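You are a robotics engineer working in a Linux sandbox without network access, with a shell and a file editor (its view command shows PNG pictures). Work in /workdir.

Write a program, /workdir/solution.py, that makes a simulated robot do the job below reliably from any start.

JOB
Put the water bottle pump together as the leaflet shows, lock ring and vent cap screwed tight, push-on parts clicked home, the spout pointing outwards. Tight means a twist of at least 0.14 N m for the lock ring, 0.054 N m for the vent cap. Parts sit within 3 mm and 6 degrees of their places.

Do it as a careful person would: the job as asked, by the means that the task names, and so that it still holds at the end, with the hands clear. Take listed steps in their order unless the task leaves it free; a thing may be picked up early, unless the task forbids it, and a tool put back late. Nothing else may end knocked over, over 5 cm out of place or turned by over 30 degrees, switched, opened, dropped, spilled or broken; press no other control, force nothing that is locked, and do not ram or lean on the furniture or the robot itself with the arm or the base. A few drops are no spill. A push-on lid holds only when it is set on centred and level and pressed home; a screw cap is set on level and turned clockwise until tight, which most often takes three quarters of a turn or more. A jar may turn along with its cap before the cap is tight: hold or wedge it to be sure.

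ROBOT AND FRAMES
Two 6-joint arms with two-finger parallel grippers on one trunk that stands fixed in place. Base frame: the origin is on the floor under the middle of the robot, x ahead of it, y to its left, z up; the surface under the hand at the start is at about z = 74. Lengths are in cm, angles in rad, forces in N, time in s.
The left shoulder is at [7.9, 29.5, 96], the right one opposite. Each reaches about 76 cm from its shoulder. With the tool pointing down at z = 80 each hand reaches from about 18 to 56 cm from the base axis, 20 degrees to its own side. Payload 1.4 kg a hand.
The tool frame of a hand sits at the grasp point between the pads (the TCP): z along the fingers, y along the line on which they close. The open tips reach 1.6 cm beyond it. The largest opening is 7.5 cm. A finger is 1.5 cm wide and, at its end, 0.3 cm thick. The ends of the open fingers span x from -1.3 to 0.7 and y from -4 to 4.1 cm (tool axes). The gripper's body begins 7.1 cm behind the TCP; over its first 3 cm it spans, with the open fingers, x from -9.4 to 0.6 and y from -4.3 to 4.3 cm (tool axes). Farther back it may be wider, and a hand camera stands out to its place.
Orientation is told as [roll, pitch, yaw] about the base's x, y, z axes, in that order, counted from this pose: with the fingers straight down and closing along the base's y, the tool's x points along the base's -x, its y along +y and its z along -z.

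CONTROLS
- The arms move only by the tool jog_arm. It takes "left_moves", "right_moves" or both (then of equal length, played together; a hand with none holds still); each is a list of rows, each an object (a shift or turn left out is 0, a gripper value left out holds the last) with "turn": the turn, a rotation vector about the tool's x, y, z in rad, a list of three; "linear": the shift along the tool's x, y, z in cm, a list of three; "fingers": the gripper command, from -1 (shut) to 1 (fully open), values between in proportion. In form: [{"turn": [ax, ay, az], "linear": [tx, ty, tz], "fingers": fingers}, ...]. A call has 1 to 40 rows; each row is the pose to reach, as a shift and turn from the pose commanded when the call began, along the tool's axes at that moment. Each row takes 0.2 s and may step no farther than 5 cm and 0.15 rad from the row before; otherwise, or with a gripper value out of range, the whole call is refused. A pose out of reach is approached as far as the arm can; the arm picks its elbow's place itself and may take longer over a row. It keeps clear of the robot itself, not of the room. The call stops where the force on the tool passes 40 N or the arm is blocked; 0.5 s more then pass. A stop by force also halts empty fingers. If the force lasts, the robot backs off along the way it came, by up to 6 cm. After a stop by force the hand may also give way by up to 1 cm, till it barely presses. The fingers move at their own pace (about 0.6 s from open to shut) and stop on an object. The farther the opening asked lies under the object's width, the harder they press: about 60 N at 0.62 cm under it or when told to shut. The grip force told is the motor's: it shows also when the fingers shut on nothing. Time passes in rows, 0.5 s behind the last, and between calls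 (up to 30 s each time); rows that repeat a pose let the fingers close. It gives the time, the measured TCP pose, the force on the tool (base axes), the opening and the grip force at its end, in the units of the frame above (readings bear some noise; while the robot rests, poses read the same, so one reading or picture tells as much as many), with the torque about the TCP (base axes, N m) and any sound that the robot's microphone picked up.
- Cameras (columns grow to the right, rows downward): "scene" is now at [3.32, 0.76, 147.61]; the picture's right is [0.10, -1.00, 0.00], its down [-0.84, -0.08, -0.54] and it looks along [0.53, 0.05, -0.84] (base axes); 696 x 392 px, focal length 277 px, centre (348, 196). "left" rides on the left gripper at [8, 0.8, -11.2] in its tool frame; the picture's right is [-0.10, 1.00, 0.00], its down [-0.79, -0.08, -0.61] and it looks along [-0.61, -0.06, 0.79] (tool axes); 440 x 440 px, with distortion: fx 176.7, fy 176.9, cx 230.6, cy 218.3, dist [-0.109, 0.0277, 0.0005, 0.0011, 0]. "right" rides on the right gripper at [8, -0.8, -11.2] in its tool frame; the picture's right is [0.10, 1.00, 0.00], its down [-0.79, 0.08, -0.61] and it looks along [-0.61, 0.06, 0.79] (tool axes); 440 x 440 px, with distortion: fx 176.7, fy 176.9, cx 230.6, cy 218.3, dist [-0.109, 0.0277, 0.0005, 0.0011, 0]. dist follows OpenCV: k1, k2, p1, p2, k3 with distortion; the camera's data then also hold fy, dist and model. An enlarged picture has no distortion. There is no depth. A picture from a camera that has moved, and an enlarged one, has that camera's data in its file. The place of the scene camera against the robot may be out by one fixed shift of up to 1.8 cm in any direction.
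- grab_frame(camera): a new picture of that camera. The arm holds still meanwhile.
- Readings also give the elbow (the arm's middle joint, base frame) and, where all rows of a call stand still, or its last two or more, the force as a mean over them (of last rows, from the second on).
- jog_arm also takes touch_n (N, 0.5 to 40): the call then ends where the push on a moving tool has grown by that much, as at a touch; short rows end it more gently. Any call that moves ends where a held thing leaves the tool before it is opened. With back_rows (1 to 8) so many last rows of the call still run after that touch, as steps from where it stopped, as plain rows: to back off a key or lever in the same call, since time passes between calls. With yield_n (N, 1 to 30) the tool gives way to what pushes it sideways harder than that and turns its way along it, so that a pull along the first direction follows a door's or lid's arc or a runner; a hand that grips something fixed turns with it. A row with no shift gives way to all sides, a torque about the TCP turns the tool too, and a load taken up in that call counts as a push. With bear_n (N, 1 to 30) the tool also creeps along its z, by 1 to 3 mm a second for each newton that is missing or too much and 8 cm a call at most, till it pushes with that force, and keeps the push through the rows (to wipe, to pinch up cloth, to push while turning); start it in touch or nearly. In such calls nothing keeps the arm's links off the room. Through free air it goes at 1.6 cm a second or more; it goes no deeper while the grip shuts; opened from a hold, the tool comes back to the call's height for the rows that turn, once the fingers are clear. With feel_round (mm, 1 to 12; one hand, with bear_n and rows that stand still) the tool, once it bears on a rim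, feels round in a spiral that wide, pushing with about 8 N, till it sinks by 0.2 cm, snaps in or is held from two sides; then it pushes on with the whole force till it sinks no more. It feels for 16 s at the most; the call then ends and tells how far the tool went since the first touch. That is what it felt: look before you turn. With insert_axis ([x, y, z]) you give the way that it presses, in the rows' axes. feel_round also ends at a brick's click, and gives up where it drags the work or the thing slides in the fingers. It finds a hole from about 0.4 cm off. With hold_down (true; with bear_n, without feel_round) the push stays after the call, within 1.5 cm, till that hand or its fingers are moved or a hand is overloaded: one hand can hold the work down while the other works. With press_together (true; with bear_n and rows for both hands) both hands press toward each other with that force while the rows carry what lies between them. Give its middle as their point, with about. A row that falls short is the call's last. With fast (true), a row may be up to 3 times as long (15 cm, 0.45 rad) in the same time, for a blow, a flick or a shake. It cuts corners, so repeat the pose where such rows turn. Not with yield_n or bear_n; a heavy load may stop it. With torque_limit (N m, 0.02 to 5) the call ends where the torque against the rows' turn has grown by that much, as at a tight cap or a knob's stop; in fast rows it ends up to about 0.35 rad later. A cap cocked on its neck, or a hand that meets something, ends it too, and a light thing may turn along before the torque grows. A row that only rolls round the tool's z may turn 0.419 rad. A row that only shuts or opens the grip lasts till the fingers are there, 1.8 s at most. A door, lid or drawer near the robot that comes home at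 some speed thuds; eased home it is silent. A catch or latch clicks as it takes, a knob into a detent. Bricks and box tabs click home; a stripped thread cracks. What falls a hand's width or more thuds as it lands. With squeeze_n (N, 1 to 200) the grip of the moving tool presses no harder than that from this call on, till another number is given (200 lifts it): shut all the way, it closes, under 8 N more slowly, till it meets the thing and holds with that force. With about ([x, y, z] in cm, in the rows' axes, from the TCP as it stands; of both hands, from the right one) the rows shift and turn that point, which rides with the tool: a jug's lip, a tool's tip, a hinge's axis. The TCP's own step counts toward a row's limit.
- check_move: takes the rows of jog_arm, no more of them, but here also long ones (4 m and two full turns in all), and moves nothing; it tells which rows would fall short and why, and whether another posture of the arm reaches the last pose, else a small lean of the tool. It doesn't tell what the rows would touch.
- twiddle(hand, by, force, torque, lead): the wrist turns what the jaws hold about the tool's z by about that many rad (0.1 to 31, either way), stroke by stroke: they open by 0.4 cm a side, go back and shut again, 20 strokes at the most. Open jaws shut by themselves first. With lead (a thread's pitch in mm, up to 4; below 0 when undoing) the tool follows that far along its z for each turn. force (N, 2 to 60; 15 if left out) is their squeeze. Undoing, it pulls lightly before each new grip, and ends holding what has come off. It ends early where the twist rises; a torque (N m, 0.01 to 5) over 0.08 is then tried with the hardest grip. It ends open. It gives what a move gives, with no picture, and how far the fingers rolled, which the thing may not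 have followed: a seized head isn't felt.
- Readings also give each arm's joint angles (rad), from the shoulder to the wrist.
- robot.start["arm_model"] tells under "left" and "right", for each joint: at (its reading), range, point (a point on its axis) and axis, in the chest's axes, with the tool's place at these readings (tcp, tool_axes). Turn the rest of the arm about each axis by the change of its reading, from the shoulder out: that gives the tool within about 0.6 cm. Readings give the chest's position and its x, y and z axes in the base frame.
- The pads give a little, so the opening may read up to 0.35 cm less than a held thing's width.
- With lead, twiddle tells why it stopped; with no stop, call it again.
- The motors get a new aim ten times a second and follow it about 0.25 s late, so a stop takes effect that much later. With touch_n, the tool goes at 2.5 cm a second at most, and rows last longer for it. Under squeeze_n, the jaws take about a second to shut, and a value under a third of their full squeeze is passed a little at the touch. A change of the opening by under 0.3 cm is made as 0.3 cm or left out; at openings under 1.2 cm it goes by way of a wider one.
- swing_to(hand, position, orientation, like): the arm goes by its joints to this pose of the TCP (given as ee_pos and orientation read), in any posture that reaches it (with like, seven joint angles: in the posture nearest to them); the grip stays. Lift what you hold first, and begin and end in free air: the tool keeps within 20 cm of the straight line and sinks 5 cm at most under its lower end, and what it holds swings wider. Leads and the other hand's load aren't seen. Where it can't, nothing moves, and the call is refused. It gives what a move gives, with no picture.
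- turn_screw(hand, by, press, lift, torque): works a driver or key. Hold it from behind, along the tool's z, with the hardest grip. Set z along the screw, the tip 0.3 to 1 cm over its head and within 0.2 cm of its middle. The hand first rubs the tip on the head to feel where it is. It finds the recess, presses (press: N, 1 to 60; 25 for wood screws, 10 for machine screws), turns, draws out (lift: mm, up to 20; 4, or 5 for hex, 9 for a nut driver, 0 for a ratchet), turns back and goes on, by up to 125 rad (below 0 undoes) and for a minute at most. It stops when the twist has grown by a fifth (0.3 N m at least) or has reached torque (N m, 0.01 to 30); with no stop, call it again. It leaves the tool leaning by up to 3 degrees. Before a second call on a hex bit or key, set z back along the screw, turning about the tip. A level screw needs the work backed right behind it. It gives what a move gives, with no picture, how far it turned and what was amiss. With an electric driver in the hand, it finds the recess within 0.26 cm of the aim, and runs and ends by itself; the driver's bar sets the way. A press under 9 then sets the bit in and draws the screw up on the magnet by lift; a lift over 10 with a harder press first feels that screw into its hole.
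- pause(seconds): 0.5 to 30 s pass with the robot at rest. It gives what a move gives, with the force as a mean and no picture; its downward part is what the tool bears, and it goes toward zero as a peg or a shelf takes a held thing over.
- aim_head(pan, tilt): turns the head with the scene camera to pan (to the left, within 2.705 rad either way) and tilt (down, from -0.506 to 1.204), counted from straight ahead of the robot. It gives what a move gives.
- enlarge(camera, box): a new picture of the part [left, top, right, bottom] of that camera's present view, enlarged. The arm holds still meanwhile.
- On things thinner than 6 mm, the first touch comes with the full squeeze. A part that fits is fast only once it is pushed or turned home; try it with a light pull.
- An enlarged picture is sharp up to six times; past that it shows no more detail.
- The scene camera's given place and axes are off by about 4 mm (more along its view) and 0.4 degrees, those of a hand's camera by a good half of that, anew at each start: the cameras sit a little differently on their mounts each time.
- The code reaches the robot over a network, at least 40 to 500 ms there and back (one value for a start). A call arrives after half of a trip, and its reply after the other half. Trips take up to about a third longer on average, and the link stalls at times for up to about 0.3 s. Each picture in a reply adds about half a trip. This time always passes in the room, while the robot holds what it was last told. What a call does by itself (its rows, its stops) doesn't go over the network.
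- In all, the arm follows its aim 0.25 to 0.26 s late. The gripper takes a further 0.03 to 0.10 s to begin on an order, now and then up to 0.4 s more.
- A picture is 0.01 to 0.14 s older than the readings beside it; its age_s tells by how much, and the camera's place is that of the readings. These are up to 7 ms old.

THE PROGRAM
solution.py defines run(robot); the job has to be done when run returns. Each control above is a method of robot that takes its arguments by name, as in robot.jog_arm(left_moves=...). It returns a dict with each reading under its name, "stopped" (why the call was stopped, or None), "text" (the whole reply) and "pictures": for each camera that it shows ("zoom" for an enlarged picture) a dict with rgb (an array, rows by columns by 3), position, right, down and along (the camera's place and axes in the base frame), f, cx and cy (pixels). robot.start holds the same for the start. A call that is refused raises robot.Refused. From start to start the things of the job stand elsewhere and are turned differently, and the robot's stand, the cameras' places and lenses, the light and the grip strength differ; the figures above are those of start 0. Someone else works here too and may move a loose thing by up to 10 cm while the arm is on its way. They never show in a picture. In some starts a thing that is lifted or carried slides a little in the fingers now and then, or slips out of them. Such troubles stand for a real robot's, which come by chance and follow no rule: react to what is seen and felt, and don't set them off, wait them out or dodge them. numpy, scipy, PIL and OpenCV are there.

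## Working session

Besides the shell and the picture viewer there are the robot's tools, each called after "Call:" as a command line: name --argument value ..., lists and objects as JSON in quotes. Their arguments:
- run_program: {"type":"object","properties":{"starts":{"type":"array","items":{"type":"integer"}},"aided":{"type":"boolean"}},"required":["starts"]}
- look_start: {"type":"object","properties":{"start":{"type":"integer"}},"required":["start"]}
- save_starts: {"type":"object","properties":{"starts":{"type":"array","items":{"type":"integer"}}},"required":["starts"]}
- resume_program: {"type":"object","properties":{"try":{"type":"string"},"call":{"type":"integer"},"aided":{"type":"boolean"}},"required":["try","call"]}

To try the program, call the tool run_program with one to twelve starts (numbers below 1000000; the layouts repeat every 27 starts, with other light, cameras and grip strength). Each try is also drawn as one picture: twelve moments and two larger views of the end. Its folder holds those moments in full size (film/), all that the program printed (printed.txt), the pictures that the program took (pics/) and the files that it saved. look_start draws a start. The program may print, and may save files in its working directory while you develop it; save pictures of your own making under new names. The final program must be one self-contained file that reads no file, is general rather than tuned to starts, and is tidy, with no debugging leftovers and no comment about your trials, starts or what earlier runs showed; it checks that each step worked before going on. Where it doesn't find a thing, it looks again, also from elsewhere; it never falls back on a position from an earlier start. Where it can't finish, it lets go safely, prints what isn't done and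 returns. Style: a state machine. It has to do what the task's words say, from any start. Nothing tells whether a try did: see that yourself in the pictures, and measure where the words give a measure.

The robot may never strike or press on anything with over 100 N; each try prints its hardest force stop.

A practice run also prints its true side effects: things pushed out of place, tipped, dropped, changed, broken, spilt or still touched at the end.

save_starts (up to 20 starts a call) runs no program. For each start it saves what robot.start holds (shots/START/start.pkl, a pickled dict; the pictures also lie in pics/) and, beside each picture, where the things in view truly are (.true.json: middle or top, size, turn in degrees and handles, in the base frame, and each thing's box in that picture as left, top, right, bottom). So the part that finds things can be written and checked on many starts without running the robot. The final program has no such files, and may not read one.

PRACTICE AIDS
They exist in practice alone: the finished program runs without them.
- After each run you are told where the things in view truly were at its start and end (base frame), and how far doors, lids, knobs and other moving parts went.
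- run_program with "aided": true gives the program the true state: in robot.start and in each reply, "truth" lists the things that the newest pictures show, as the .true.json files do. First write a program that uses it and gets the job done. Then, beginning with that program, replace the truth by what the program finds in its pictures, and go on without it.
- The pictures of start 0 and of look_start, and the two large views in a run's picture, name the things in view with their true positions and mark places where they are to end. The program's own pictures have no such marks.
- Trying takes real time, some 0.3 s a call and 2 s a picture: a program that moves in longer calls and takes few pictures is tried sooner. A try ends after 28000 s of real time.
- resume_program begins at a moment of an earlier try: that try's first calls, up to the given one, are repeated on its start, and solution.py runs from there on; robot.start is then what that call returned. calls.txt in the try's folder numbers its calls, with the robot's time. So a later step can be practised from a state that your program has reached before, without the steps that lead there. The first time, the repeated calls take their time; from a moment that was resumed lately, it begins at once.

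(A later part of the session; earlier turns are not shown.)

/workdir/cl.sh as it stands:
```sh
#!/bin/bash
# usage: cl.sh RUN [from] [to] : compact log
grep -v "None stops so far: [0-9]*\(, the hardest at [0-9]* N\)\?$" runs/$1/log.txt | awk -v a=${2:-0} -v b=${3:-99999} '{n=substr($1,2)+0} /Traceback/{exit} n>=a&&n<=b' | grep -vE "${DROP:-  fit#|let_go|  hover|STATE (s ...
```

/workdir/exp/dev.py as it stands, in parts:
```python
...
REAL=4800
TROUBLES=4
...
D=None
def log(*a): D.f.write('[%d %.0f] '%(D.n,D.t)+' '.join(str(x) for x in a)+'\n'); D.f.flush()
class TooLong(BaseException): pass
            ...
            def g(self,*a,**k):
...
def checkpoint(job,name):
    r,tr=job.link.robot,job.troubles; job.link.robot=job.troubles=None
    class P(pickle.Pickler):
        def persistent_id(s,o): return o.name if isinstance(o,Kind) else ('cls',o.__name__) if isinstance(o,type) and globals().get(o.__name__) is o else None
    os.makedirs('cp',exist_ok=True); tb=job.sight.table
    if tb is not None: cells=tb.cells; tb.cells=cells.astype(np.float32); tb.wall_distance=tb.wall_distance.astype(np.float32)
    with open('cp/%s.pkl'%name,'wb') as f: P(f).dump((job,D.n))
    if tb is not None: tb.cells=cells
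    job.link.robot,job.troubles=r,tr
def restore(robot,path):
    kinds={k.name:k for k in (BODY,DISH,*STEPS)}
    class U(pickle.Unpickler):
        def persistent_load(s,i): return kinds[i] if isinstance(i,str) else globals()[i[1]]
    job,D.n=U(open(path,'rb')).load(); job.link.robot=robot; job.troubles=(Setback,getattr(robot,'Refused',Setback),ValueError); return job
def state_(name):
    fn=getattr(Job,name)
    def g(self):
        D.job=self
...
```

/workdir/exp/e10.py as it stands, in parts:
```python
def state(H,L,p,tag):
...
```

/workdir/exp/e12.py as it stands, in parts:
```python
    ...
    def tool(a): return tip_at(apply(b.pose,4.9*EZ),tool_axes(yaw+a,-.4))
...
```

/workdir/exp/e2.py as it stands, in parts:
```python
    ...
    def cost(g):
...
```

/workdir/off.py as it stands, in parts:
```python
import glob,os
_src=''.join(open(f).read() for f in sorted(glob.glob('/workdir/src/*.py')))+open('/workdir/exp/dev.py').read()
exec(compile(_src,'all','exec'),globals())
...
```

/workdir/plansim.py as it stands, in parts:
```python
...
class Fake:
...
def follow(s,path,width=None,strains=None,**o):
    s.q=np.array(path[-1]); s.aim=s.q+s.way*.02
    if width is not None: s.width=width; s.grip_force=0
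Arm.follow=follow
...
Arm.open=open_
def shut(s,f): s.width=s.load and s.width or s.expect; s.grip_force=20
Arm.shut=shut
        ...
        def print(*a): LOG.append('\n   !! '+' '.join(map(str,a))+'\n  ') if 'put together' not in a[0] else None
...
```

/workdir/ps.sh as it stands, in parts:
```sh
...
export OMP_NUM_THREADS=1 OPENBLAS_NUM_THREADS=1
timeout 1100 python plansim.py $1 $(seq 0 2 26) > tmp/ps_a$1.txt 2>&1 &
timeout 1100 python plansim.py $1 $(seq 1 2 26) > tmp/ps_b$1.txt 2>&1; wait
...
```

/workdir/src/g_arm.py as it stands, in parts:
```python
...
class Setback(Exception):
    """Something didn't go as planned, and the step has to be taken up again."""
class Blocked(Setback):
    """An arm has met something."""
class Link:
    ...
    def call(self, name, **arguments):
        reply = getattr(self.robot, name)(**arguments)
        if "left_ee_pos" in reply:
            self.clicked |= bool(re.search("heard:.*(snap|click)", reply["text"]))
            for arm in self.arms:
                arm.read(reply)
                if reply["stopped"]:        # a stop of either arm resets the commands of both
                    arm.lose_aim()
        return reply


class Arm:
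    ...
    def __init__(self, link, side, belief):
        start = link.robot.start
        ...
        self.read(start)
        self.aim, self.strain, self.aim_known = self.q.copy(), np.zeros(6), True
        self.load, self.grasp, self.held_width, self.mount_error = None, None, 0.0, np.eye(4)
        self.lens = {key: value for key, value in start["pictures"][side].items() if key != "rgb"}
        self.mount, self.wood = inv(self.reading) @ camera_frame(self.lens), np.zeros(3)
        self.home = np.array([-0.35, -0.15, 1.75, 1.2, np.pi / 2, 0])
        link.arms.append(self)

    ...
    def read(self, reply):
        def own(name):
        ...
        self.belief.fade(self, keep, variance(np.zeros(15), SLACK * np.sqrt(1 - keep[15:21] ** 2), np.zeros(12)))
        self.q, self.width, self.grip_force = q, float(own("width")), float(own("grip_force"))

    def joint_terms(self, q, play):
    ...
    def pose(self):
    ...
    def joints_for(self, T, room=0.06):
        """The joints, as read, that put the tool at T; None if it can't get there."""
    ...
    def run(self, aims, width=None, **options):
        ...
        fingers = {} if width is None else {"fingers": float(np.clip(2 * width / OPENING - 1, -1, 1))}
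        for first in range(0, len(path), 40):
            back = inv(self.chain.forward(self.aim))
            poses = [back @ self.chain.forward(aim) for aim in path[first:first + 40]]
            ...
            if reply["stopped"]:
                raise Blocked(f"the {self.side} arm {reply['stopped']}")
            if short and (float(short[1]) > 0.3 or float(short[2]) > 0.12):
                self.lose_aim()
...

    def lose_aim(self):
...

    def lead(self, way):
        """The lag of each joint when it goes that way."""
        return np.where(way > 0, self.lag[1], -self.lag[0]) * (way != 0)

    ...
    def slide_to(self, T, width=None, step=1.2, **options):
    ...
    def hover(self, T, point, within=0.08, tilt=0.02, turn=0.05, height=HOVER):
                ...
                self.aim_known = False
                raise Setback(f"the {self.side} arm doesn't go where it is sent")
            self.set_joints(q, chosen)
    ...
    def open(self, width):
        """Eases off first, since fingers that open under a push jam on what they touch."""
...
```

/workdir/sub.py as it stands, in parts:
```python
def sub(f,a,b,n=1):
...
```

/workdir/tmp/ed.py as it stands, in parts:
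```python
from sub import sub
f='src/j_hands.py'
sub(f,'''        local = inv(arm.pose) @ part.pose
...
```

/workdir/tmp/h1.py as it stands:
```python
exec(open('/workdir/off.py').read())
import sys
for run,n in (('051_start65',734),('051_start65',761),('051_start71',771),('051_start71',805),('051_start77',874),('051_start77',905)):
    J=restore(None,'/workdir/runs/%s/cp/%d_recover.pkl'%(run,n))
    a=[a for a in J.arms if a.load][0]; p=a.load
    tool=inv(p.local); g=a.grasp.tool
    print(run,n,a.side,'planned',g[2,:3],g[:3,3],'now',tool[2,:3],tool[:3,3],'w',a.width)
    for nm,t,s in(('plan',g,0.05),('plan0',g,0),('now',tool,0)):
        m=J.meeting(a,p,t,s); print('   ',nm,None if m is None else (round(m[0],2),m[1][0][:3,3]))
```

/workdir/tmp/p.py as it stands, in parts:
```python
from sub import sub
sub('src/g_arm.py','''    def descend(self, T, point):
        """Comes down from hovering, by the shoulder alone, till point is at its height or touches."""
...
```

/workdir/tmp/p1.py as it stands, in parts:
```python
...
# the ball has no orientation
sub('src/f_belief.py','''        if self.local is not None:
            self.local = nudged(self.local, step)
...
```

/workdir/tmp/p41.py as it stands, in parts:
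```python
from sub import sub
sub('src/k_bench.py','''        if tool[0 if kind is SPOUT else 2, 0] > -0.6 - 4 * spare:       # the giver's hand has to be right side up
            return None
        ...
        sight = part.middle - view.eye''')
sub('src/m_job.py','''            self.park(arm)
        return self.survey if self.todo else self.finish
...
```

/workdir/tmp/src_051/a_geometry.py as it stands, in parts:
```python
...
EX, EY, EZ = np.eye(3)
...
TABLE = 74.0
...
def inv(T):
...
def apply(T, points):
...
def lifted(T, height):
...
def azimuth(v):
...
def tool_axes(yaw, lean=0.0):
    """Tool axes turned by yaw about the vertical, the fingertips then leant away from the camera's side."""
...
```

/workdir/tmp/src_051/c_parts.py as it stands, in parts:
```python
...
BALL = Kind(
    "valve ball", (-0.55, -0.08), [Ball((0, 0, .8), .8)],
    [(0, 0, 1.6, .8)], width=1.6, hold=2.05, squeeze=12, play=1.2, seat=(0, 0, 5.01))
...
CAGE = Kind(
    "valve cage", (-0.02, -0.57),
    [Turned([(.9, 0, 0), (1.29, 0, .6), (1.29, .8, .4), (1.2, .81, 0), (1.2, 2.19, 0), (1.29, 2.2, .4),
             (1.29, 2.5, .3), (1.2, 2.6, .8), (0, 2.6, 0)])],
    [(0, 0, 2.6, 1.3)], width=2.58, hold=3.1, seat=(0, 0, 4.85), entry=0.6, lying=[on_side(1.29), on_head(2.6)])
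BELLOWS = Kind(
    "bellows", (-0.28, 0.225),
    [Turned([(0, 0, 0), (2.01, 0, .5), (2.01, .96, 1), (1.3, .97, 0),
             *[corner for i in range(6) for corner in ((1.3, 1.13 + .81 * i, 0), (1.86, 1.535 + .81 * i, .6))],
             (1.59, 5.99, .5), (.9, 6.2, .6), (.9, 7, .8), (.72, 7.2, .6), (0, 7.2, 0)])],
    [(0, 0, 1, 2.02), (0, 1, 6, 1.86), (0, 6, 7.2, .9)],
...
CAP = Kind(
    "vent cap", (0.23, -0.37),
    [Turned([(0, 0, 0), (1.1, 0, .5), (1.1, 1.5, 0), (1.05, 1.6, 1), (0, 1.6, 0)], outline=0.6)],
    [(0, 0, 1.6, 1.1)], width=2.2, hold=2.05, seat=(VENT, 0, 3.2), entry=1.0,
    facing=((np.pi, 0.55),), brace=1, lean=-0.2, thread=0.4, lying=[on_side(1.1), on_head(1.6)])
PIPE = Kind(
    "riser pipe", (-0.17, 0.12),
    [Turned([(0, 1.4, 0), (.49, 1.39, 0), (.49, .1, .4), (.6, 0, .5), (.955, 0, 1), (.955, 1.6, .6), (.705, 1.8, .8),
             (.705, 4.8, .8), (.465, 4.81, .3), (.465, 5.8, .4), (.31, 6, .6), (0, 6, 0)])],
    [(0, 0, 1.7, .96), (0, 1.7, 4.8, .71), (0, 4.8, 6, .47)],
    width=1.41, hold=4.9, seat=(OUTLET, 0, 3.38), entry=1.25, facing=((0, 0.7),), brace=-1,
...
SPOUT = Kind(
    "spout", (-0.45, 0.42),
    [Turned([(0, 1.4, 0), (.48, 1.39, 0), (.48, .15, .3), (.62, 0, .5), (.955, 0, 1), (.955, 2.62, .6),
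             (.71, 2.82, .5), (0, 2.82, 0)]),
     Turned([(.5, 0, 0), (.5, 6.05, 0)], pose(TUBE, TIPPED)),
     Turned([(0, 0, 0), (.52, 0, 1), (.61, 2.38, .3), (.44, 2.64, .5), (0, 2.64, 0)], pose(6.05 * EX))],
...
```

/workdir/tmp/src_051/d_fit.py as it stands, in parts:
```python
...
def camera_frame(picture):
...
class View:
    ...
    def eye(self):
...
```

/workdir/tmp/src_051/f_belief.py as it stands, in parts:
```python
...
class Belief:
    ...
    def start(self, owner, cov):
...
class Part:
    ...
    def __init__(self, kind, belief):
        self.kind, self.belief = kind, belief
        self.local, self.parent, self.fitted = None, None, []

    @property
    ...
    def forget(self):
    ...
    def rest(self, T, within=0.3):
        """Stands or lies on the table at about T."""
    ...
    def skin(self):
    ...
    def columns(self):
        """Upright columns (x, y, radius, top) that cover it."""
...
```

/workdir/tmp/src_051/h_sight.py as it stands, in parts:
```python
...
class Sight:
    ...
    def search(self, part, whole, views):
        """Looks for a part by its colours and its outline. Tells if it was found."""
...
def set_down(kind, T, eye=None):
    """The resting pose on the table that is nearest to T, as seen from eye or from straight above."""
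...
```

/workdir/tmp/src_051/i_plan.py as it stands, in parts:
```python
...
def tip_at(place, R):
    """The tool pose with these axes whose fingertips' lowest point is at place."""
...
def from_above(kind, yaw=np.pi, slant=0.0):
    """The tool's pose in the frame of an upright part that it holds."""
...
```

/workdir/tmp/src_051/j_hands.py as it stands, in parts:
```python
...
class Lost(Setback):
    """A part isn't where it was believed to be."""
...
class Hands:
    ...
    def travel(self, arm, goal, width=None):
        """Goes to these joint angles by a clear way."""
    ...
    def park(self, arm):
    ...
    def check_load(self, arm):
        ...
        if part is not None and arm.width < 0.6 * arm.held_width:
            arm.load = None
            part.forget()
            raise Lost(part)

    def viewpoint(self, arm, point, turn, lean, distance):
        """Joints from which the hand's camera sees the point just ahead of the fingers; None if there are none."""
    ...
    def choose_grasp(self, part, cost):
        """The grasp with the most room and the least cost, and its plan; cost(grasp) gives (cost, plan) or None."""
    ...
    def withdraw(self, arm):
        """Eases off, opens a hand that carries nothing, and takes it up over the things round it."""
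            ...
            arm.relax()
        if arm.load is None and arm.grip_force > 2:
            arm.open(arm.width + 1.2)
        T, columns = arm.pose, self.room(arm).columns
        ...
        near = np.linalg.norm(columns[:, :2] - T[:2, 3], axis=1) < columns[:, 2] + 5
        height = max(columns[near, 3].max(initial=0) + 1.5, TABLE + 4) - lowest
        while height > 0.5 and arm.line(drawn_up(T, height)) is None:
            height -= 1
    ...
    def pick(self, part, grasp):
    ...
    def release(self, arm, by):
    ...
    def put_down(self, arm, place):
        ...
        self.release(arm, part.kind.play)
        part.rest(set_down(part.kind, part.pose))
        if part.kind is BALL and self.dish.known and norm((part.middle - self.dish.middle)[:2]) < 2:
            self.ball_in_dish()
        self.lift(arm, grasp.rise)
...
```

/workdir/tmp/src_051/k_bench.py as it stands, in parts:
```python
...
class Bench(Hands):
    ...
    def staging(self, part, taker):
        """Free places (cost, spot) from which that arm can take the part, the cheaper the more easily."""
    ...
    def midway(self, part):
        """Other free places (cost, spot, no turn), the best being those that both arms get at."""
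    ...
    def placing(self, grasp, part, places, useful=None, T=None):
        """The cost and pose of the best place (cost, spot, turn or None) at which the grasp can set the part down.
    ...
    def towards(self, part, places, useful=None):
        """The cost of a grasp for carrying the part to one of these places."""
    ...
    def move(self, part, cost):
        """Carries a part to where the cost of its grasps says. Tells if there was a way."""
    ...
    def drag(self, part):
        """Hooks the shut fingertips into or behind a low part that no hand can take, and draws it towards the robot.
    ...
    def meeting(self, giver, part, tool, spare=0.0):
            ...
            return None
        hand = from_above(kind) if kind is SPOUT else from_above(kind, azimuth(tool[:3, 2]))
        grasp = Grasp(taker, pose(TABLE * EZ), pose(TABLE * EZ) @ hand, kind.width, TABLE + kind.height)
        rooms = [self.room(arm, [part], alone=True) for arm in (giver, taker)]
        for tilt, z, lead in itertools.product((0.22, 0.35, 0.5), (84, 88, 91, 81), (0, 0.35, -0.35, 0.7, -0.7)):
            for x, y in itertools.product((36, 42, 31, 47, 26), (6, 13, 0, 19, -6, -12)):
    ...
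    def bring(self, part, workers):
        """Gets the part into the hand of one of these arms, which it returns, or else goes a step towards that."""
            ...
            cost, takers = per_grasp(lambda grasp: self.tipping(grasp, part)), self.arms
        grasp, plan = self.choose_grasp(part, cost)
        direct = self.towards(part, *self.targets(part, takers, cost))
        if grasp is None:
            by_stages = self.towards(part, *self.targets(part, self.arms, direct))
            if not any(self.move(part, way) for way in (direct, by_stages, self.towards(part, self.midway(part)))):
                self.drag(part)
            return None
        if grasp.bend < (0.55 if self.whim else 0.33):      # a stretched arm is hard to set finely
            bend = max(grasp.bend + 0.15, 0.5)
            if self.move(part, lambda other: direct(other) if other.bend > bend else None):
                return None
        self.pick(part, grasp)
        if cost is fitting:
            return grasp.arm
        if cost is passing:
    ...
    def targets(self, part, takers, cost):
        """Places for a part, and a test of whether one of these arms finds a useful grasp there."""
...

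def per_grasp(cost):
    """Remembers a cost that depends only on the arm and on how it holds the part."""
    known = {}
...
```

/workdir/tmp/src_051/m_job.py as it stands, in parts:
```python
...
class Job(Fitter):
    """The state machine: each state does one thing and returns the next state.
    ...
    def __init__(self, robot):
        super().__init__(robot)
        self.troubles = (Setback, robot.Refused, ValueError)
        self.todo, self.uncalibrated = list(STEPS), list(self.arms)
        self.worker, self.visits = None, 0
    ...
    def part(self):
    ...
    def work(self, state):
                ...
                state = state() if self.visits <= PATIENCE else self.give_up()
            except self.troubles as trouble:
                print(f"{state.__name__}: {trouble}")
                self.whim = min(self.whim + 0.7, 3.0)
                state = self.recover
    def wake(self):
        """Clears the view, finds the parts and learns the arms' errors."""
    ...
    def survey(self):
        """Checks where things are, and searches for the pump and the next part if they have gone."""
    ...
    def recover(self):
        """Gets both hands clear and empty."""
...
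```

View /workdir/runs/051_start74/film.png

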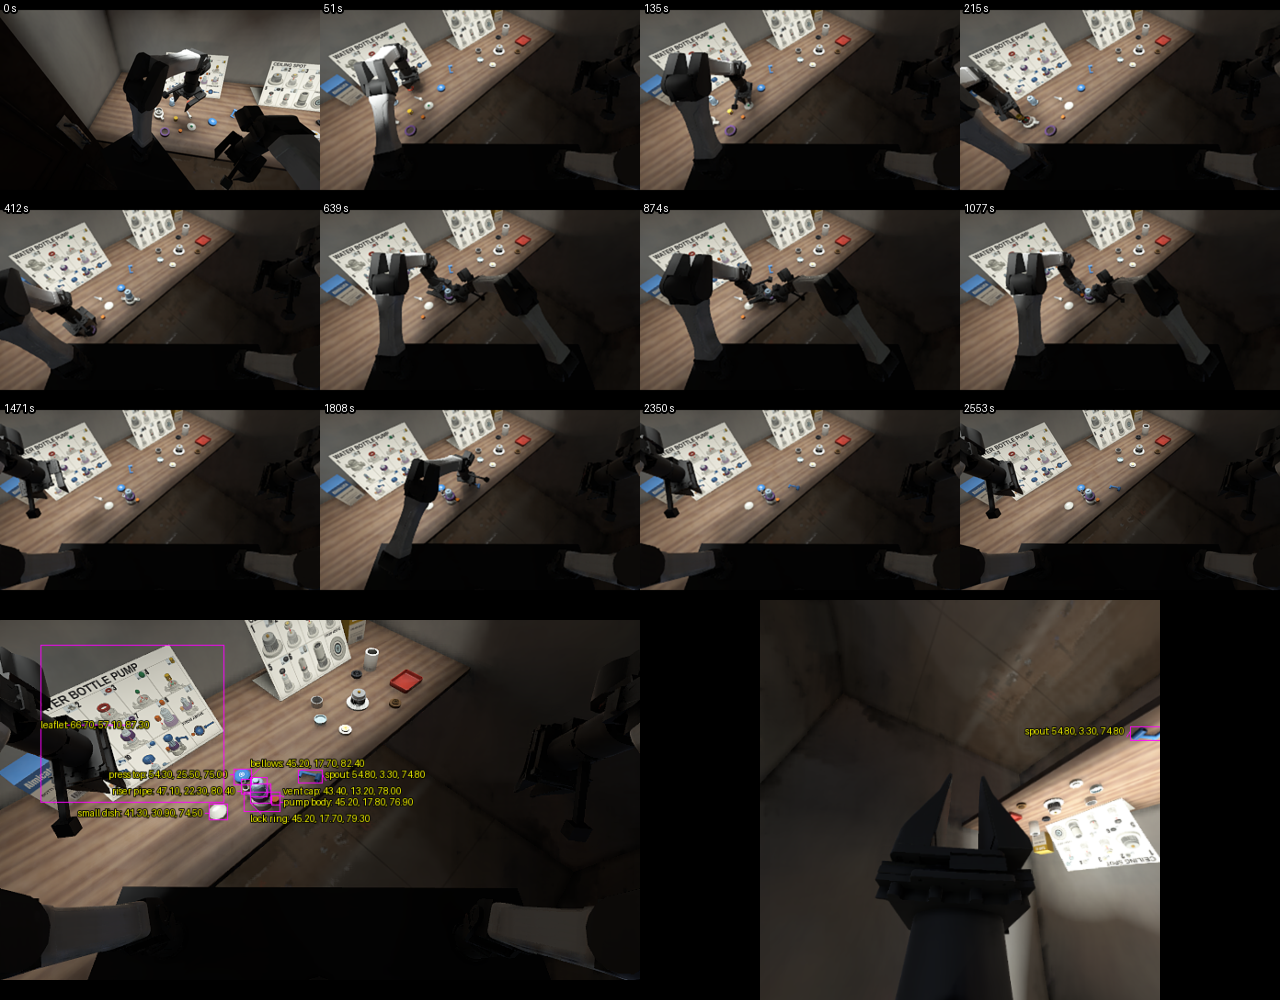

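```bash
cd /workdir && PYTHONPATH=.:$PYTHONPATH python - <<'EOF'
from sub import sub
# slips
sub('src/g_arm.py',"""                if reply["stopped"]:        # a stop of either arm resets the commands of both
                    arm.lose_aim()
""","""                if reply["stopped"]:        # a stop of either arm resets the commands of both
                    arm.lose_aim()
                    if re.search(arm.side + " hand.*held thing left", reply["stopped"]):
                        arm.lose_load()
""")
sub('src/g_arm.py',"""        self.load, self.grasp, self.held_width, self.mount_error = None, None, 0.0, np.eye(4)
        self.lens = {key: value for key, value in start["pictures"][side].items() if key != "rgb"}
        self.mount, self.wood = inv(self.reading) @ camera_frame(self.lens), np.zeros(3)
""","""        self.load, self.grasp, self.held_width, self.gripping = None, None, 0.0, False
        self.lens = {key: value for key, value in start["pictures"][side].items() if key != "rgb"}
        self.mount, self.mount_error, self.wood = inv(self.reading) @ camera_frame(self.lens), np.eye(4), np.zeros(3)
""")
sub('src/g_arm.py',"""        self.q, self.width, self.grip_force = q, float(own("width")), float(own("grip_force"))
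""","""        self.q, self.width = q, float(own("width"))
""")
sub('src/g_arm.py',"""        for first in range(0, len(path), 40):
""","""        self.gripping = self.gripping if width is None else width == 0
        for first in range(0, len(path), 40):
""")
sub('src/g_arm.py',"""    def lead(self, way):
""","""    def lose_load(self):
        if self.load is not None:
            self.load.forget()
        self.load = None

    def lead(self, way):
""")
sub('src/g_arm.py',"""                raise Setback(f"the {self.side} arm doesn't go where it is sent")""","""                raise Blocked(f"the {self.side} arm doesn't go where it is sent")""")
sub('src/j_hands.py',"""            arm.load = None
            part.forget()
            raise Lost(part)

    def viewpoint""","""            arm.lose_load()
            raise Lost(part)

    def viewpoint""")
sub('src/j_hands.py',"""        if arm.load is None and arm.grip_force > 2:
""","""        if arm.load is None and arm.gripping:
""")
sub('src/j_hands.py',"""        height = max(columns[near, 3].max(initial=0) + 1.5, TABLE + 4) - lowest
""","""        lost = [TABLE + part.skin()[:, 2].max() for part in self.parts.values() if not part.known]
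        height = max(TABLE + 2.5, *columns[near, 3], *lost, 0) + 1.5 - lowest
""".replace("TABLE + 2.5, *columns[near, 3], *lost, 0","[TABLE + 2.5, *columns[near, 3], *lost]"))
# hand-over gap
sub('src/k_bench.py',"""        hand = from_above(kind) if kind is SPOUT else from_above(kind, azimuth(tool[:3, 2]))
""","""        hand = from_above(kind) if kind is SPOUT else from_above(kind, azimuth(tool[:3, 2]))
        if kind is PIPE:        # the taker stands back from fingers that reach far round it
            hand = hand @ pose(-np.clip(1 - inv(tool)[2, 3], 0, 0.35) * EX)
""")
# moving closer
sub('src/k_bench.py',"""        grasp, plan = self.choose_grasp(part, cost)
        direct = self.towards(part, *self.targets(part, takers, cost))
        if grasp is None:
            by_stages = self.towards(part, *self.targets(part, self.arms, direct))
            if not any(self.move(part, way) for way in (direct, by_stages, self.towards(part, self.midway(part)))):
                self.drag(part)
            return None
        if grasp.bend < (0.55 if self.whim else 0.33):      # a stretched arm is hard to set finely
            bend = max(grasp.bend + 0.15, 0.5)
            if self.move(part, lambda other: direct(other) if other.bend > bend else None):
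                return None
        self.pick(part, grasp)
""","""        grasp, plan = self.choose_grasp(part, cost)
        if grasp is None:
            direct = self.towards(part, *self.targets(part, takers, cost))
            by_stages = self.towards(part, *self.targets(part, self.arms, direct))
            if not any(self.move(part, way) for way in (direct, by_stages, self.towards(part, self.midway(part)))):
                self.drag(part)
            return None
        if grasp.bend < (0.55 if self.whim else 0.33) and part.moves < 3:       # a stretched arm is hard to set finely
            bend = max(grasp.bend + 0.15, 0.5)
            closer = self.towards(part, *self.targets(part, takers, with_bend(bend + 0.1, cost)))
            if self.move(part, with_bend(bend, closer)):
                return None
        self.pick(part, grasp)
""")
sub('src/k_bench.py',"""def per_grasp(cost):
""",'''def with_bend(least, cost):
    """A cost that rules out the grasps for which the elbow is bent less than this."""
    return lambda grasp: cost(grasp) if grasp.bend > least else None


def per_grasp(cost):
''')
sub('src/f_belief.py',"""        self.local, self.parent, self.fitted = None, None, []
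""","""        self.local, self.parent, self.fitted, self.moves = None, None, [], 0
""")
sub('src/j_hands.py',"""        part.rest(set_down(part.kind, part.pose))
        if part.kind is BALL and""","""        part.rest(set_down(part.kind, part.pose))
        part.moves += 1
        if part.kind is BALL and""")
sub('exp/dev.py',"""job.link.robot=robot; job.troubles""","""job.link.robot=robot
    for p in job.parts.values(): p.__dict__.setdefault('moves',0)
    for a in job.arms: a.__dict__.setdefault('gripping',a.__dict__.get('grip_force',0)>2 or a.load is not None)
    job.troubles""")
s=open('plansim.py').read().replace('s.grip_force=0','s.gripping=False').replace('s.grip_force=20','s.gripping=True'); open('plansim.py','w').write(s)
EOF
grep -n "grip_force" src/*.py; awk 'length>120{print FILENAME":"FNR": "length}' src/*.py; sed -n '/def withdraw/,/def pick/p' src/j_hands.py; python tmp/h1.py; cat exp/e33.py exp/e31.py
```

```text
    def withdraw(self, arm):
        """Eases off, opens a hand that carries nothing, and takes it up over the things round it."""
        if arm.strain.any():
            arm.relax()
        if arm.load is None and arm.gripping:
            arm.open(arm.width + 1.2)
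        T, columns = arm.pose, self.room(arm).columns
        lowest = apply(T, [TIP * EZ, *(apply(arm.load.local, arm.load.skin()) if arm.load else [])])[:, 2].min()
        near = np.linalg.norm(columns[:, :2] - T[:2, 3], axis=1) < columns[:, 2] + 5
        lost = [TABLE + part.skin()[:, 2].max() for part in self.parts.values() if not part.known]
        height = max([TABLE + 2.5, *columns[near, 3], *lost]) + 1.5 - lowest
        while height > 0.5 and arm.line(drawn_up(T, height)) is None:
            height -= 1
        if height > 0.5:
            self.lift(arm, height)

    def pick(self, part, grasp):
051_start65 734 left planned [-0.99  0.   -0.12] [-0.9   0.    0.89] now [-0.99 -0.01 -0.13] [-0.61 -0.26  0.71] w 1.8
    plan (np.float64(1.69), array([36.,  0., 84.]))
    plan0 (np.float64(1.69), array([36.,  0., 84.]))
    now (np.float64(1.69), array([36.,  0., 84.]))
051_start65 761 left planned [-0.99  0.   -0.12] [-0.9   0.    0.88] now [-0.99 -0.01 -0.11] [-0.62 -0.18  0.83] w 1.8
    plan (np.float64(1.69), array([36.,  0., 84.]))
    plan0 (np.float64(1.69), array([36.,  0., 84.]))
    now (np.float64(1.69), array([36.,  0., 84.]))
051_start71 771 left planned [-0.99  0.   -0.13] [-0.9  -0.    0.89] now [-0.99 -0.01 -0.14] [-0.65 -0.19  0.64] w 1.8
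    plan (np.float64(1.67), array([36., -6., 84.]))
    plan0 (np.float64(1.61), array([42.,  0., 84.]))
    now (np.float64(1.6), array([42.,  0., 84.]))
051_start71 805 left planned [-0.99 -0.   -0.12] [-0.9   0.    0.89] now [-0.99 -0.   -0.13] [-0.59 -0.21  0.77] w 1.8
    plan (np.float64(1.67), array([36., -6., 84.]))
    plan0 (np.float64(1.61), array([42.,  0., 84.]))
    now (np.float64(1.6), array([42.,  0., 84.]))
051_start77 874 right planned [-0.99 -0.   -0.12] [-0.91  0.    0.88] now [-0.99 -0.   -0.12] [-0.49  0.09  0.8 ] w 1.84
    plan (np.float64(1.67), array([36.,  0., 84.]))
    plan0 (np.float64(1.31), array([36.,  0., 84.]))
    now (np.float64(1.31), array([36.,  0., 84.]))
051_start77 905 right planned [-0.99 -0.   -0.12] [-0.9   0.    0.88] now [-0.99  0.01 -0.12] [-0.56  0.13  0.6 ] w 1.8
    plan (np.float64(1.67), array([36.,  0., 84.]))
    plan0 (np.float64(1.31), array([36.,  0., 84.]))
    now (np.float64(1.31), array([36.,  0., 84.]))
def main(robot):
    H=restore(robot,'/workdir/runs/048_start62/cp/344_fit.pkl'); D.job=H
    arm=H.worker; place=H.approach(arm)
    for i in range(6):
        try: H.hook(arm,place); log('HOOKED',i,H.off_seat(arm.load))
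        except Setback as e: log('FAILED',e); break
        arm.slide_to(lifted(arm.pose,2.5),step=0.2)
def main(robot):
    H=restore(robot,'/workdir/runs/041_start26/cp/184_fetch.pkl'); D.job=H
    del H.todo[1:]
    H.work(H.fetch)
```

```bash
cd /workdir && PYTHONPATH=.:$PYTHONPATH python - <<'EOF'
from sub import sub
sub('src/g_arm.py',"""                raise Blocked(f"the {self.side} arm {reply['stopped']}")
""","""                trouble = Setback if "held thing left" in reply["stopped"] else Blocked
                raise trouble(f"the {self.side} arm {reply['stopped']}")
""")
sub('src/m_job.py',"""        self.troubles = (Setback, robot.Refused, ValueError)
""","")
sub('src/m_job.py',"""            except self.troubles as trouble:
                print(f"{state.__name__}: {trouble}")
""","""            except Exception as trouble:        # whatever it is, the hands have to be got clear
                print(f"{state.__name__}: {trouble}")
""")
sub('src/m_job.py',"""        except self.troubles as trouble:
""","""        except Exception as trouble:
""")
sub('exp/dev.py',"r,tr=job.link.robot,job.troubles; job.link.robot=job.troubles=None","r=job.link.robot; job.link.robot=None")
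sub('exp/dev.py',"job.link.robot,job.troubles=r,tr","job.link.robot=r")
sub('exp/dev.py',"job.troubles=(Setback,getattr(robot,'Refused',Setback),ValueError); return job","return job")
EOF
cat > exp/e34.py <<'EOF'
LIMIT=700; REAL=900; TROUBLES=99
def topple(H,kind):
    part=H.parts[kind]
    for lean in (0.9,1.0,0.8):
        places=[p for a in H.arms for p in H.staging(part,a)]
        grasp,place=H.choose_grasp(part,lambda g: H.placing(g,part,[(*p,None) for p in H.staging(part,g.arm)]) if g.slant<.1 else None)
        if grasp is None: log('NO GRASP'); return False
        arm=grasp.arm; spot=place[:3,3]
        R=tool_axes(azimuth(spot-arm.chain.points[0]),lean); P=pose(R=R)@inv(grasp.tool)
        low=min(apply(P,kind.skin)[:,2].min(),-tip_at(0*EZ,R)[2,3])
        T=pose(np.r_[spot[:2]-apply(P,kind.middle)[:2],TABLE+0.9-low],R)
        if arm.joints_for(T) is not None and arm.joints_for(lifted(T,6)) is not None: break
    else: log('NO POSE'); return False
    H.pick(part,grasp); H.travel(arm,arm.joints_for(lifted(T,6))); arm.slide_to(T); H.release(arm,2.5); part.forget(); H.withdraw(arm); H.park(arm)
    return True
def main(robot):
    H=Job(robot); D.job=H; H.wake()
    for kind in (BELLOWS,CAGE,CAP):
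        H.todo=[kind]; part=H.parts[kind]; H.whim=0.; H.uncalibrated=[]
        try:
            if not topple(H,kind): continue
        except Setback as e: log('TOPPLE FAILED',e); H.recover(); continue
        for i in range(8):
            try:
                H.survey(); log('POSE',kind.name,part.middle,part.pose[:3,2]); 
                if part.upright: print(kind.name,'upright after',i); break
                H.bring(part,H.arms)
            except Setback as e:
                log('SETBACK',e); print(e); H.whim=min(H.whim+.7,3)
                try: H.recover()
                except Setback as e: log('SETBACK2',e)
        else: print(kind.name,'NOT upright')
EOF
./mk.sh exp/dev.py exp/e34.py
```

```text
(no output)
```

Call:
run_program --starts '[0,1,9,10,16,24]'

```text
start 0: the program ran to its end; ended at 269 s after 198 calls; force stops 0; side effects: none; picture: runs/052_start0/film.png
truly, at the start (base frame, cm): pump body middle [49.0, 1.4, 76.9], turned -98.0 degrees; seal ring middle [57.8, -2.6, 74.4], turned -31.0 degrees; valve ball middle [46.4, 17.2, 75.2], turned -120.0 degrees; bellows middle [34.6, 19.7, 77.6], turned 105.0 degrees; valve cage middle [47.1, 29.6, 75.3], turned 165.0 degrees; lock ring middle [50.5, -13.4, 74.9], turned 114.0 degrees; vent cap middle [42.8, -12.9, 74.8], turned 132.0 degrees; riser pipe middle [41.4, -2.6, 74.8], turned 158.0 degrees; spout middle [34.4, 1.0, 74.8], turned 129.0 degrees; press top middle [51.0, -25.9, 75.0], turned -49.0 degrees; new lamp disc middle [37.0, -50.0, 74.9], turned -90.0 degrees; small dish middle [46.4, 17.2, 74.5], turned -120.0 degrees; frosted lens middle [47.0, -47.0, 74.8], turned -90.0 degrees; spot lamp base middle [44.0, -65.0, 76.9], turned -90.0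 degrees; reflector middle [55.0, -53.0, 75.2], turned -90.0 degrees; burnt lamp disc middle [33.0, -75.0, 74.9], turned -90.0 degrees
truly, at the end (base frame, cm): pump body middle [49.0, 1.4, 76.9], turned -98.0 degrees; seal ring middle [57.8, -2.6, 74.4], turned -31.0 degrees; valve ball middle [46.4, 17.2, 75.2], turned -120.0 degrees; bellows middle [40.4, 23.5, 77.6], turned 119.0 degrees; valve cage middle [39.8, 33.8, 75.3], turned -143.0 degrees; lock ring middle [50.5, -13.4, 74.9], turned 114.0 degrees; vent cap middle [35.4, -14.0, 74.8], turned -62.0 degrees; riser pipe middle [41.4, -2.6, 74.8], turned 158.0 degrees; spout middle [34.4, 1.0, 74.8], turned 129.0 degrees; press top middle [51.0, -25.9, 75.0], turned -49.0 degrees; new lamp disc middle [37.0, -50.0, 74.9], turned -90.0 degrees; frosted lens middle [47.0, -47.0, 74.8], turned -90.0 degrees; small dish middle [46.4, 17.2, 74.5], turned -120.0 degrees; reflector middle [55.0, -53.0, 75.2], turned -90.0 degrees; spot lamp base middle [44.0, -65.0, 76.9], turned -90.0 degrees
the left arm can't go straight there
valve cage upright after 3
vent cap upright after 1

start 1: the program ran to its end; ended at 140 s after 96 calls; force stops 0; side effects: none; picture: runs/052_start1/film.png
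truly, at the start (base frame, cm): pump body middle [45.3, -16.1, 76.9], turned 131.0 degrees; seal ring middle [64.8, 40.1, 74.4], turned 133.0 degrees; valve ball middle [43.4, 19.9, 75.2], turned -92.0 degrees; bellows middle [41.9, 27.5, 77.6], turned -28.0 degrees; valve cage middle [36.7, 13.2, 75.3], turned -28.0 degrees; lock ring middle [60.0, 15.1, 74.9], turned 115.0 degrees; vent cap middle [57.4, -8.0, 74.8], turned 135.0 degrees; riser pipe middle [40.8, -4.0, 74.8], turned -178.0 degrees; spout middle [44.9, 7.3, 74.8], turned -85.0 degrees; press top middle [51.9, 3.5, 75.0], turned 115.0 degrees; new lamp disc middle [42.0, -45.0, 74.9], turned -90.0 degrees; small dish middle [43.4, 19.9, 74.5], turned -92.0 degrees; frosted lens middle [52.0, -42.0, 74.8], turned -90.0 degrees
truly, at the end (base frame, cm): pump body middle [45.3, -16.1, 76.9], turned 131.0 degrees; seal ring middle [64.8, 40.1, 74.4], turned 133.0 degrees; valve ball middle [43.4, 19.9, 75.2], turned -92.0 degrees; bellows middle [40.3, 34.4, 77.6], turned 32.0 degrees; valve cage middle [34.9, 5.0, 75.3], turned -40.0 degrees; lock ring middle [60.0, 15.1, 74.9], turned 115.0 degrees; vent cap middle [57.4, -8.0, 74.8], turned 135.0 degrees; riser pipe middle [40.8, -4.0, 74.8], turned -178.0 degrees; spout middle [44.9, 7.3, 74.8], turned -85.0 degrees; press top middle [51.9, 3.5, 75.0], turned 115.0 degrees; new lamp disc middle [42.0, -45.0, 74.9], turned -90.0 degrees; frosted lens middle [52.0, -42.0, 74.8], turned -90.0 degrees; small dish middle [43.4, 19.9, 74.5], turned -92.0 degrees; spot lamp base middle [49.0, -60.0, 76.9], turned -90.0 degrees; reflector middle [60.0, -48.0, 75.2], turned -90.0 degrees; burnt lamp disc middle [38.0, -70.0, 74.9], turned -90.0 degrees
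bellows upright after 1

start 9: the program ran to its end; ended at 109 s after 59 calls; force stops 0; side effects: none; picture: runs/052_start9/film.png
truly, at the start (base frame, cm): pump body middle [51.0, -16.8, 76.9], turned 178.0 degrees; seal ring middle [36.5, -7.1, 74.4], turned -153.0 degrees; valve ball middle [30.7, 1.5, 75.2], turned -74.0 degrees; bellows middle [48.6, -2.8, 77.6], turned -86.0 degrees; valve cage middle [60.0, 13.2, 75.3], turned 158.0 degrees; lock ring middle [46.9, 18.5, 74.9], turned -165.0 degrees; vent cap middle [38.3, 10.1, 74.8], turned 50.0 degrees; riser pipe middle [52.0, 4.1, 74.8], turned -98.0 degrees; spout middle [48.1, -27.0, 74.8], turned 73.0 degrees; press top middle [34.0, -21.5, 75.0], turned 21.0 degrees; small dish middle [30.7, 1.5, 74.5], turned -74.0 degrees; new lamp disc middle [37.0, -50.0, 74.9], turned -90.0 degrees; frosted lens middle [47.0, -47.0, 74.8], turned -90.0 degrees
truly, at the end (base frame, cm): pump body middle [51.0, -16.8, 76.9], turned 178.0 degrees; seal ring middle [36.5, -7.1, 74.4], turned -153.0 degrees; valve ball middle [30.7, 1.5, 75.2], turned -74.0 degrees; bellows middle [32.7, -34.7, 75.8], turned 87.0 degrees; valve cage middle [60.0, 13.2, 75.3], turned 158.0 degrees; lock ring middle [46.9, 18.5, 74.9], turned -165.0 degrees; vent cap middle [38.3, 10.1, 74.8], turned 50.0 degrees; riser pipe middle [52.0, 4.1, 74.8], turned -98.0 degrees; spout middle [48.1, -27.0, 74.8], turned 73.0 degrees; press top middle [34.0, -21.5, 75.0], turned 21.0 degrees; new lamp disc middle [37.0, -50.0, 74.9], turned -90.0 degrees; frosted lens middle [47.0, -47.0, 74.8], turned -90.0 degrees; reflector middle [55.0, -53.0, 75.2], turned -90.0 degrees; spot lamp base middle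 [44.0, -65.0, 76.9], turned -90.0 degrees; small dish middle [30.7, 1.5, 74.5], turned -74.0 degrees; burnt lamp disc middle [33.0, -75.0, 74.9], turned -90.0 degrees
EXC ^^^^^^^^^^^^^^^^^
  File "solution.py", line 971, in follow
    self.run(aims, width, **options)
    ~~~~~~~~^^^^^^^^^^^^^^^^^^^^^^^^
  File "solution.py", line 939, in run
    raise Setback(f"the {self.side} arm fell {short[0]}")
<run_path>.Setback: the right arm fell short by 0.4 cm and 0.017 rad

start 10: the program ran to its end; ended at 183 s after 118 calls; force stops 0; side effects: none; picture: runs/052_start10/film.png
truly, at the start (base frame, cm): pump body middle [34.4, -12.7, 76.9], turned -22.0 degrees; seal ring middle [45.8, 27.4, 74.4], turned -65.0 degrees; valve ball middle [47.0, 14.4, 75.2], turned -57.0 degrees; bellows middle [35.8, 28.9, 77.6], turned -20.0 degrees; valve cage middle [60.9, 5.8, 75.3], turned -142.0 degrees; lock ring middle [44.3, -1.2, 74.9], turned -113.0 degrees; vent cap middle [28.2, 1.6, 74.8], turned 110.0 degrees; riser pipe middle [55.2, -0.9, 74.8], turned 23.0 degrees; spout middle [32.7, -3.4, 74.8], turned 1.0 degrees; press top middle [53.6, -17.5, 75.0], turned 115.0 degrees; small dish middle [47.0, 14.4, 74.5], turned -57.0 degrees
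truly, at the end (base frame, cm): pump body middle [34.4, -12.7, 76.9], turned -22.0 degrees; seal ring middle [45.8, 27.4, 74.4], turned -65.0 degrees; valve ball middle [47.0, 14.4, 75.2], turned -57.0 degrees; bellows middle [35.1, 15.9, 77.6], turned 58.0 degrees; valve cage middle [60.9, 5.8, 75.3], turned -142.0 degrees; lock ring middle [44.3, -1.2, 74.9], turned -113.0 degrees; vent cap middle [29.7, 9.1, 74.8], turned 127.0 degrees; riser pipe middle [55.2, -0.9, 74.8], turned 23.0 degrees; spout middle [32.7, -3.4, 74.8], turned 1.0 degrees; press top middle [53.6, -17.5, 75.0], turned 115.0 degrees; new lamp disc middle [37.0, -50.0, 74.9], turned -90.0 degrees; frosted lens middle [47.0, -47.0, 74.8], turned -90.0 degrees; small dish middle [47.0, 14.4, 74.5], turned -57.0 degrees; reflector middle [55.0, -53.0, 75.2], turned -90.0 degrees; spot lamp base middle [44.0, -65.0, 76.9], turned -90.0 degrees
bellows upright after 1
vent cap upright after 0

start 16: the program ran to its end; ended at 335 s after 232 calls; force stops 0; side effects: none; picture: runs/052_start16/film.png
truly, at the start (base frame, cm): pump body middle [53.7, -15.4, 76.9], turned -4.0 degrees; seal ring middle [39.1, 6.3, 74.4], turned -142.0 degrees; valve ball middle [48.2, 5.5, 75.2], turned -120.0 degrees; bellows middle [55.1, 17.7, 77.6], turned -163.0 degrees; valve cage middle [32.9, 0.8, 75.3], turned 96.0 degrees; lock ring middle [42.3, -8.5, 74.9], turned -27.0 degrees; vent cap middle [33.4, -12.0, 74.8], turned 6.0 degrees; riser pipe middle [43.1, -34.9, 74.8], turned 131.0 degrees; spout middle [41.3, -19.6, 74.8], turned 70.0 degrees; press top middle [59.0, -28.1, 75.0], turned -83.0 degrees; small dish middle [48.2, 5.5, 74.5], turned -120.0 degrees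; frosted lens middle [47.0, -52.0, 74.8], turned -90.0 degrees; new lamp disc middle [37.0, -55.0, 74.9], turned -90.0 degrees
truly, at the end (base frame, cm): pump body middle [53.7, -15.4, 76.9], turned -4.0 degrees; seal ring middle [39.1, 6.3, 74.4], turned -142.0 degrees; valve ball middle [48.2, 5.5, 75.2], turned -120.0 degrees; bellows middle [37.5, 32.7, 77.6], turned 31.0 degrees; valve cage middle [37.8, 15.4, 75.3], turned 108.0 degrees; lock ring middle [42.3, -8.5, 74.9], turned -27.0 degrees; vent cap middle [41.7, 23.1, 74.8], turned 45.0 degrees; riser pipe middle [43.1, -34.9, 74.8], turned 131.0 degrees; spout middle [41.3, -19.6, 74.8], turned 70.0 degrees; press top middle [59.0, -28.1, 75.0], turned -83.0 degrees; new lamp disc middle [37.0, -55.0, 74.9], turned -90.0 degrees; frosted lens middle [47.0, -52.0, 74.8], turned -90.0 degrees; reflector middle [55.0, -58.0, 75.2], turned -90.0 degrees; spot lamp base middle [44.0, -70.0, 76.9], turned -90.0 degrees
bellows upright after 1
valve cage upright after 2
vent cap upright after 2

start 24: the program ran to its end; ended at 331 s after 217 calls; force stops 0; side effects: none; picture: runs/052_start24/film.png
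truly, at the start (base frame, cm): pump body middle [26.7, -15.2, 76.9], turned 75.0 degrees; seal ring middle [31.8, 24.8, 74.4], turned -90.0 degrees; valve ball middle [40.9, -3.4, 75.2], turned -112.0 degrees; bellows middle [39.3, 21.7, 77.6], turned 156.0 degrees; valve cage middle [47.9, 17.5, 75.3], turned -180.0 degrees; lock ring middle [49.4, 6.8, 74.9], turned 90.0 degrees; vent cap middle [38.7, 6.1, 74.8], turned -79.0 degrees; riser pipe middle [46.4, -13.0, 74.8], turned -103.0 degrees; spout middle [45.9, -22.5, 74.8], turned 66.0 degrees; press top middle [30.3, -0.5, 75.0], turned -133.0 degrees; small dish middle [40.9, -3.4, 74.5], turned -112.0 degrees; frosted lens middle [42.0, -52.0, 74.8], turned -90.0 degrees; new lamp disc middle [32.0, -55.0, 74.9], turned -90.0 degrees; leaflet middle [66.6, -1.9, 87.3], turned -92.0 degrees; reflector middle [50.0, -58.0, 75.2], turned -90.0 degrees
truly, at the end (base frame, cm): pump body middle [26.7, -15.2, 76.9], turned 75.0 degrees; seal ring middle [31.8, 24.8, 74.4], turned -90.0 degrees; valve ball middle [40.9, -3.4, 75.2], turned -112.0 degrees; bellows middle [38.4, 33.6, 77.6], turned 69.0 degrees; valve cage middle [34.3, 13.7, 75.3], turned -70.0 degrees; lock ring middle [49.4, 6.8, 74.9], turned 90.0 degrees; vent cap middle [39.6, 21.9, 74.8], turned -157.0 degrees; riser pipe middle [46.4, -13.0, 74.8], turned -103.0 degrees; spout middle [45.9, -22.5, 74.8], turned 66.0 degrees; press top middle [30.3, -0.5, 75.0], turned -133.0 degrees; new lamp disc middle [32.0, -55.0, 74.9], turned -90.0 degrees; frosted lens middle [42.0, -52.0, 74.8], turned -90.0 degrees; reflector middle [50.0, -58.0, 75.2], turned -90.0 degrees; spot lamp base middle [39.0, -70.0, 76.9], turned -90.0 degrees
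bellows upright after 1
valve cage upright after 2
vent cap upright after 1
```

```bash
cd /workdir && DROP="  fit#" W=260 ./cl.sh 052_start9 40 | tail -30; grep -h "short by" runs/051_*/log.txt runs/048_*/log.txt runs/047_*/log.txt | cut -c1-220 | head -20; grep -h "POSE" runs/052_*/log.txt
```

```text
43 calibrate right -> True
43 parts [('ring', [36, -7]), ('dish', [30, 1]), ('ball', [30, 1]), ('cage', [60, 14]), ('ring', [47, 19]), ('cap', [38, 10]), ('top', [34, -22]), ('spout', [48, -27]), ('bellows', [48, -3]), ('body', [51, -17]), ('pipe', [52, 5])]
43 take bellows right 0.00
48 hover r 2 calls; miss [ 0.1   0.02 -0.04] [ 0.2 -0.1  0.6] up 26 lag [ 4 27  2 -3 11 -8]
49 hover r 0 calls; miss [ 0.07 -0.   -0.02] [ 0.1 -0.   0.6] up 24 lag [ 4 27  2 -3 11 -8]
50 descend [-0.15  0.01 -0.01 -0.24  0.2  -0.52] F [-3. -3.  2.  2.  2. -3.]
57 REPLY jog_arm None right hand out of reach, approached as far as the arm can: row 6 (row 6: the arm would meet the robot's body; short by 1.3 cm and 0.0 rad)
57 TOPPLE FAILED the right arm fell short by 1.3 cm and 0.0 rad
57 STATE recover bellows
58 REPLY jog_arm None right hand out of reach, approached as far as the arm can: row 3 (row 3: the arm would meet the robot's body; short by 1.6 cm and 0.035 rad)
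59 REPLY jog_arm None right hand out of reach, approached as far as the arm can: row 3 (row 3: the arm would meet the robot's body; short by 0.4 cm and 0.017 rad)
59 TROUBLE Setback('the right arm fell short by 0.4 cm and 0.017 rad') run < follow < slide_to < lift < withdraw < recover
[65 84] POSE valve cage [36.64 27.72 75.29] [-1. -0. -0.]
[89 126] POSE valve cage [30.99 27.37 75.29] [-0.91 -0.4  -0.  ]
[117 161] POSE valve cage [37.96 34.25 75.29] [-0.99 -0.13 -0.  ]
[143 192] POSE valve cage [38.07 33.99 75.3 ] [ 0. -0.  1.]
[169 229] POSE vent cap [ 31.53 -11.24  75.1 ] [-0.74 -0.68 -0.  ]
[198 268] POSE vent cap [ 34.01 -13.92  74.8 ] [-0.  0.  1.]
[64 88] POSE bellows [38.66 30.26 75.91] [-0.98 -0.18 -0.03]
[93 130] POSE bellows [40.22 34.38 77.6 ] [-0. -0.  1.]
[66 92] POSE bellows [33.03 12.18 75.92] [-0.78  0.63 -0.03]
[96 143] POSE bellows [34.32 16.15 77.6 ] [ 0. -0.  1.]
[118 181] POSE vent cap [29.01  9.28 74.8 ] [-0. -0.  1.]
[61 90] POSE bellows [33.72 19.05 75.93] [-0.93  0.37 -0.03]
[90 136] POSE bellows [37.9  33.43 77.6 ] [-0. -0.  1.]
[112 169] POSE valve cage [32.09  0.34 75.29] [-0.73  0.69 -0.  ]
[137 202] POSE valve cage [33.61 -0.12 75.29] [-0.69  0.72 -0.  ]
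[164 240] POSE valve cage [38.19 16.02 75.3 ] [-0. -0.  1.]
[184 267] POSE vent cap [ 32.39 -13.72  75.1 ] [-0.89 -0.46 -0.  ]
[207 299] POSE vent cap [33.46  0.01 75.1 ] [-0.68  0.73 -0.  ]
[232 334] POSE vent cap [42.17 23.76 74.8 ] [-0. -0.  1.]
[63 93] POSE bellows [37.87 32.27 75.91] [-0.98 -0.17 -0.03]
[92 142] POSE bellows [38.09 33.91 77.6 ] [-0. -0.  1.]
[114 177] POSE valve cage [32.45 14.7  75.29] [-0.87  0.49 -0.  ]
[139 211] POSE valve cage [33.9  13.09 75.29] [-0.87  0.49 -0.  ]
[166 250] POSE valve cage [33.97 13.94 75.3 ] [-0. -0.  1.]
[189 285] POSE vent cap [35.86  5.47 75.1 ] [-0.8  0.6 -0. ]
[217 326] POSE vent cap [39.44 22.12 74.8 ] [-0. -0.  1.]
```

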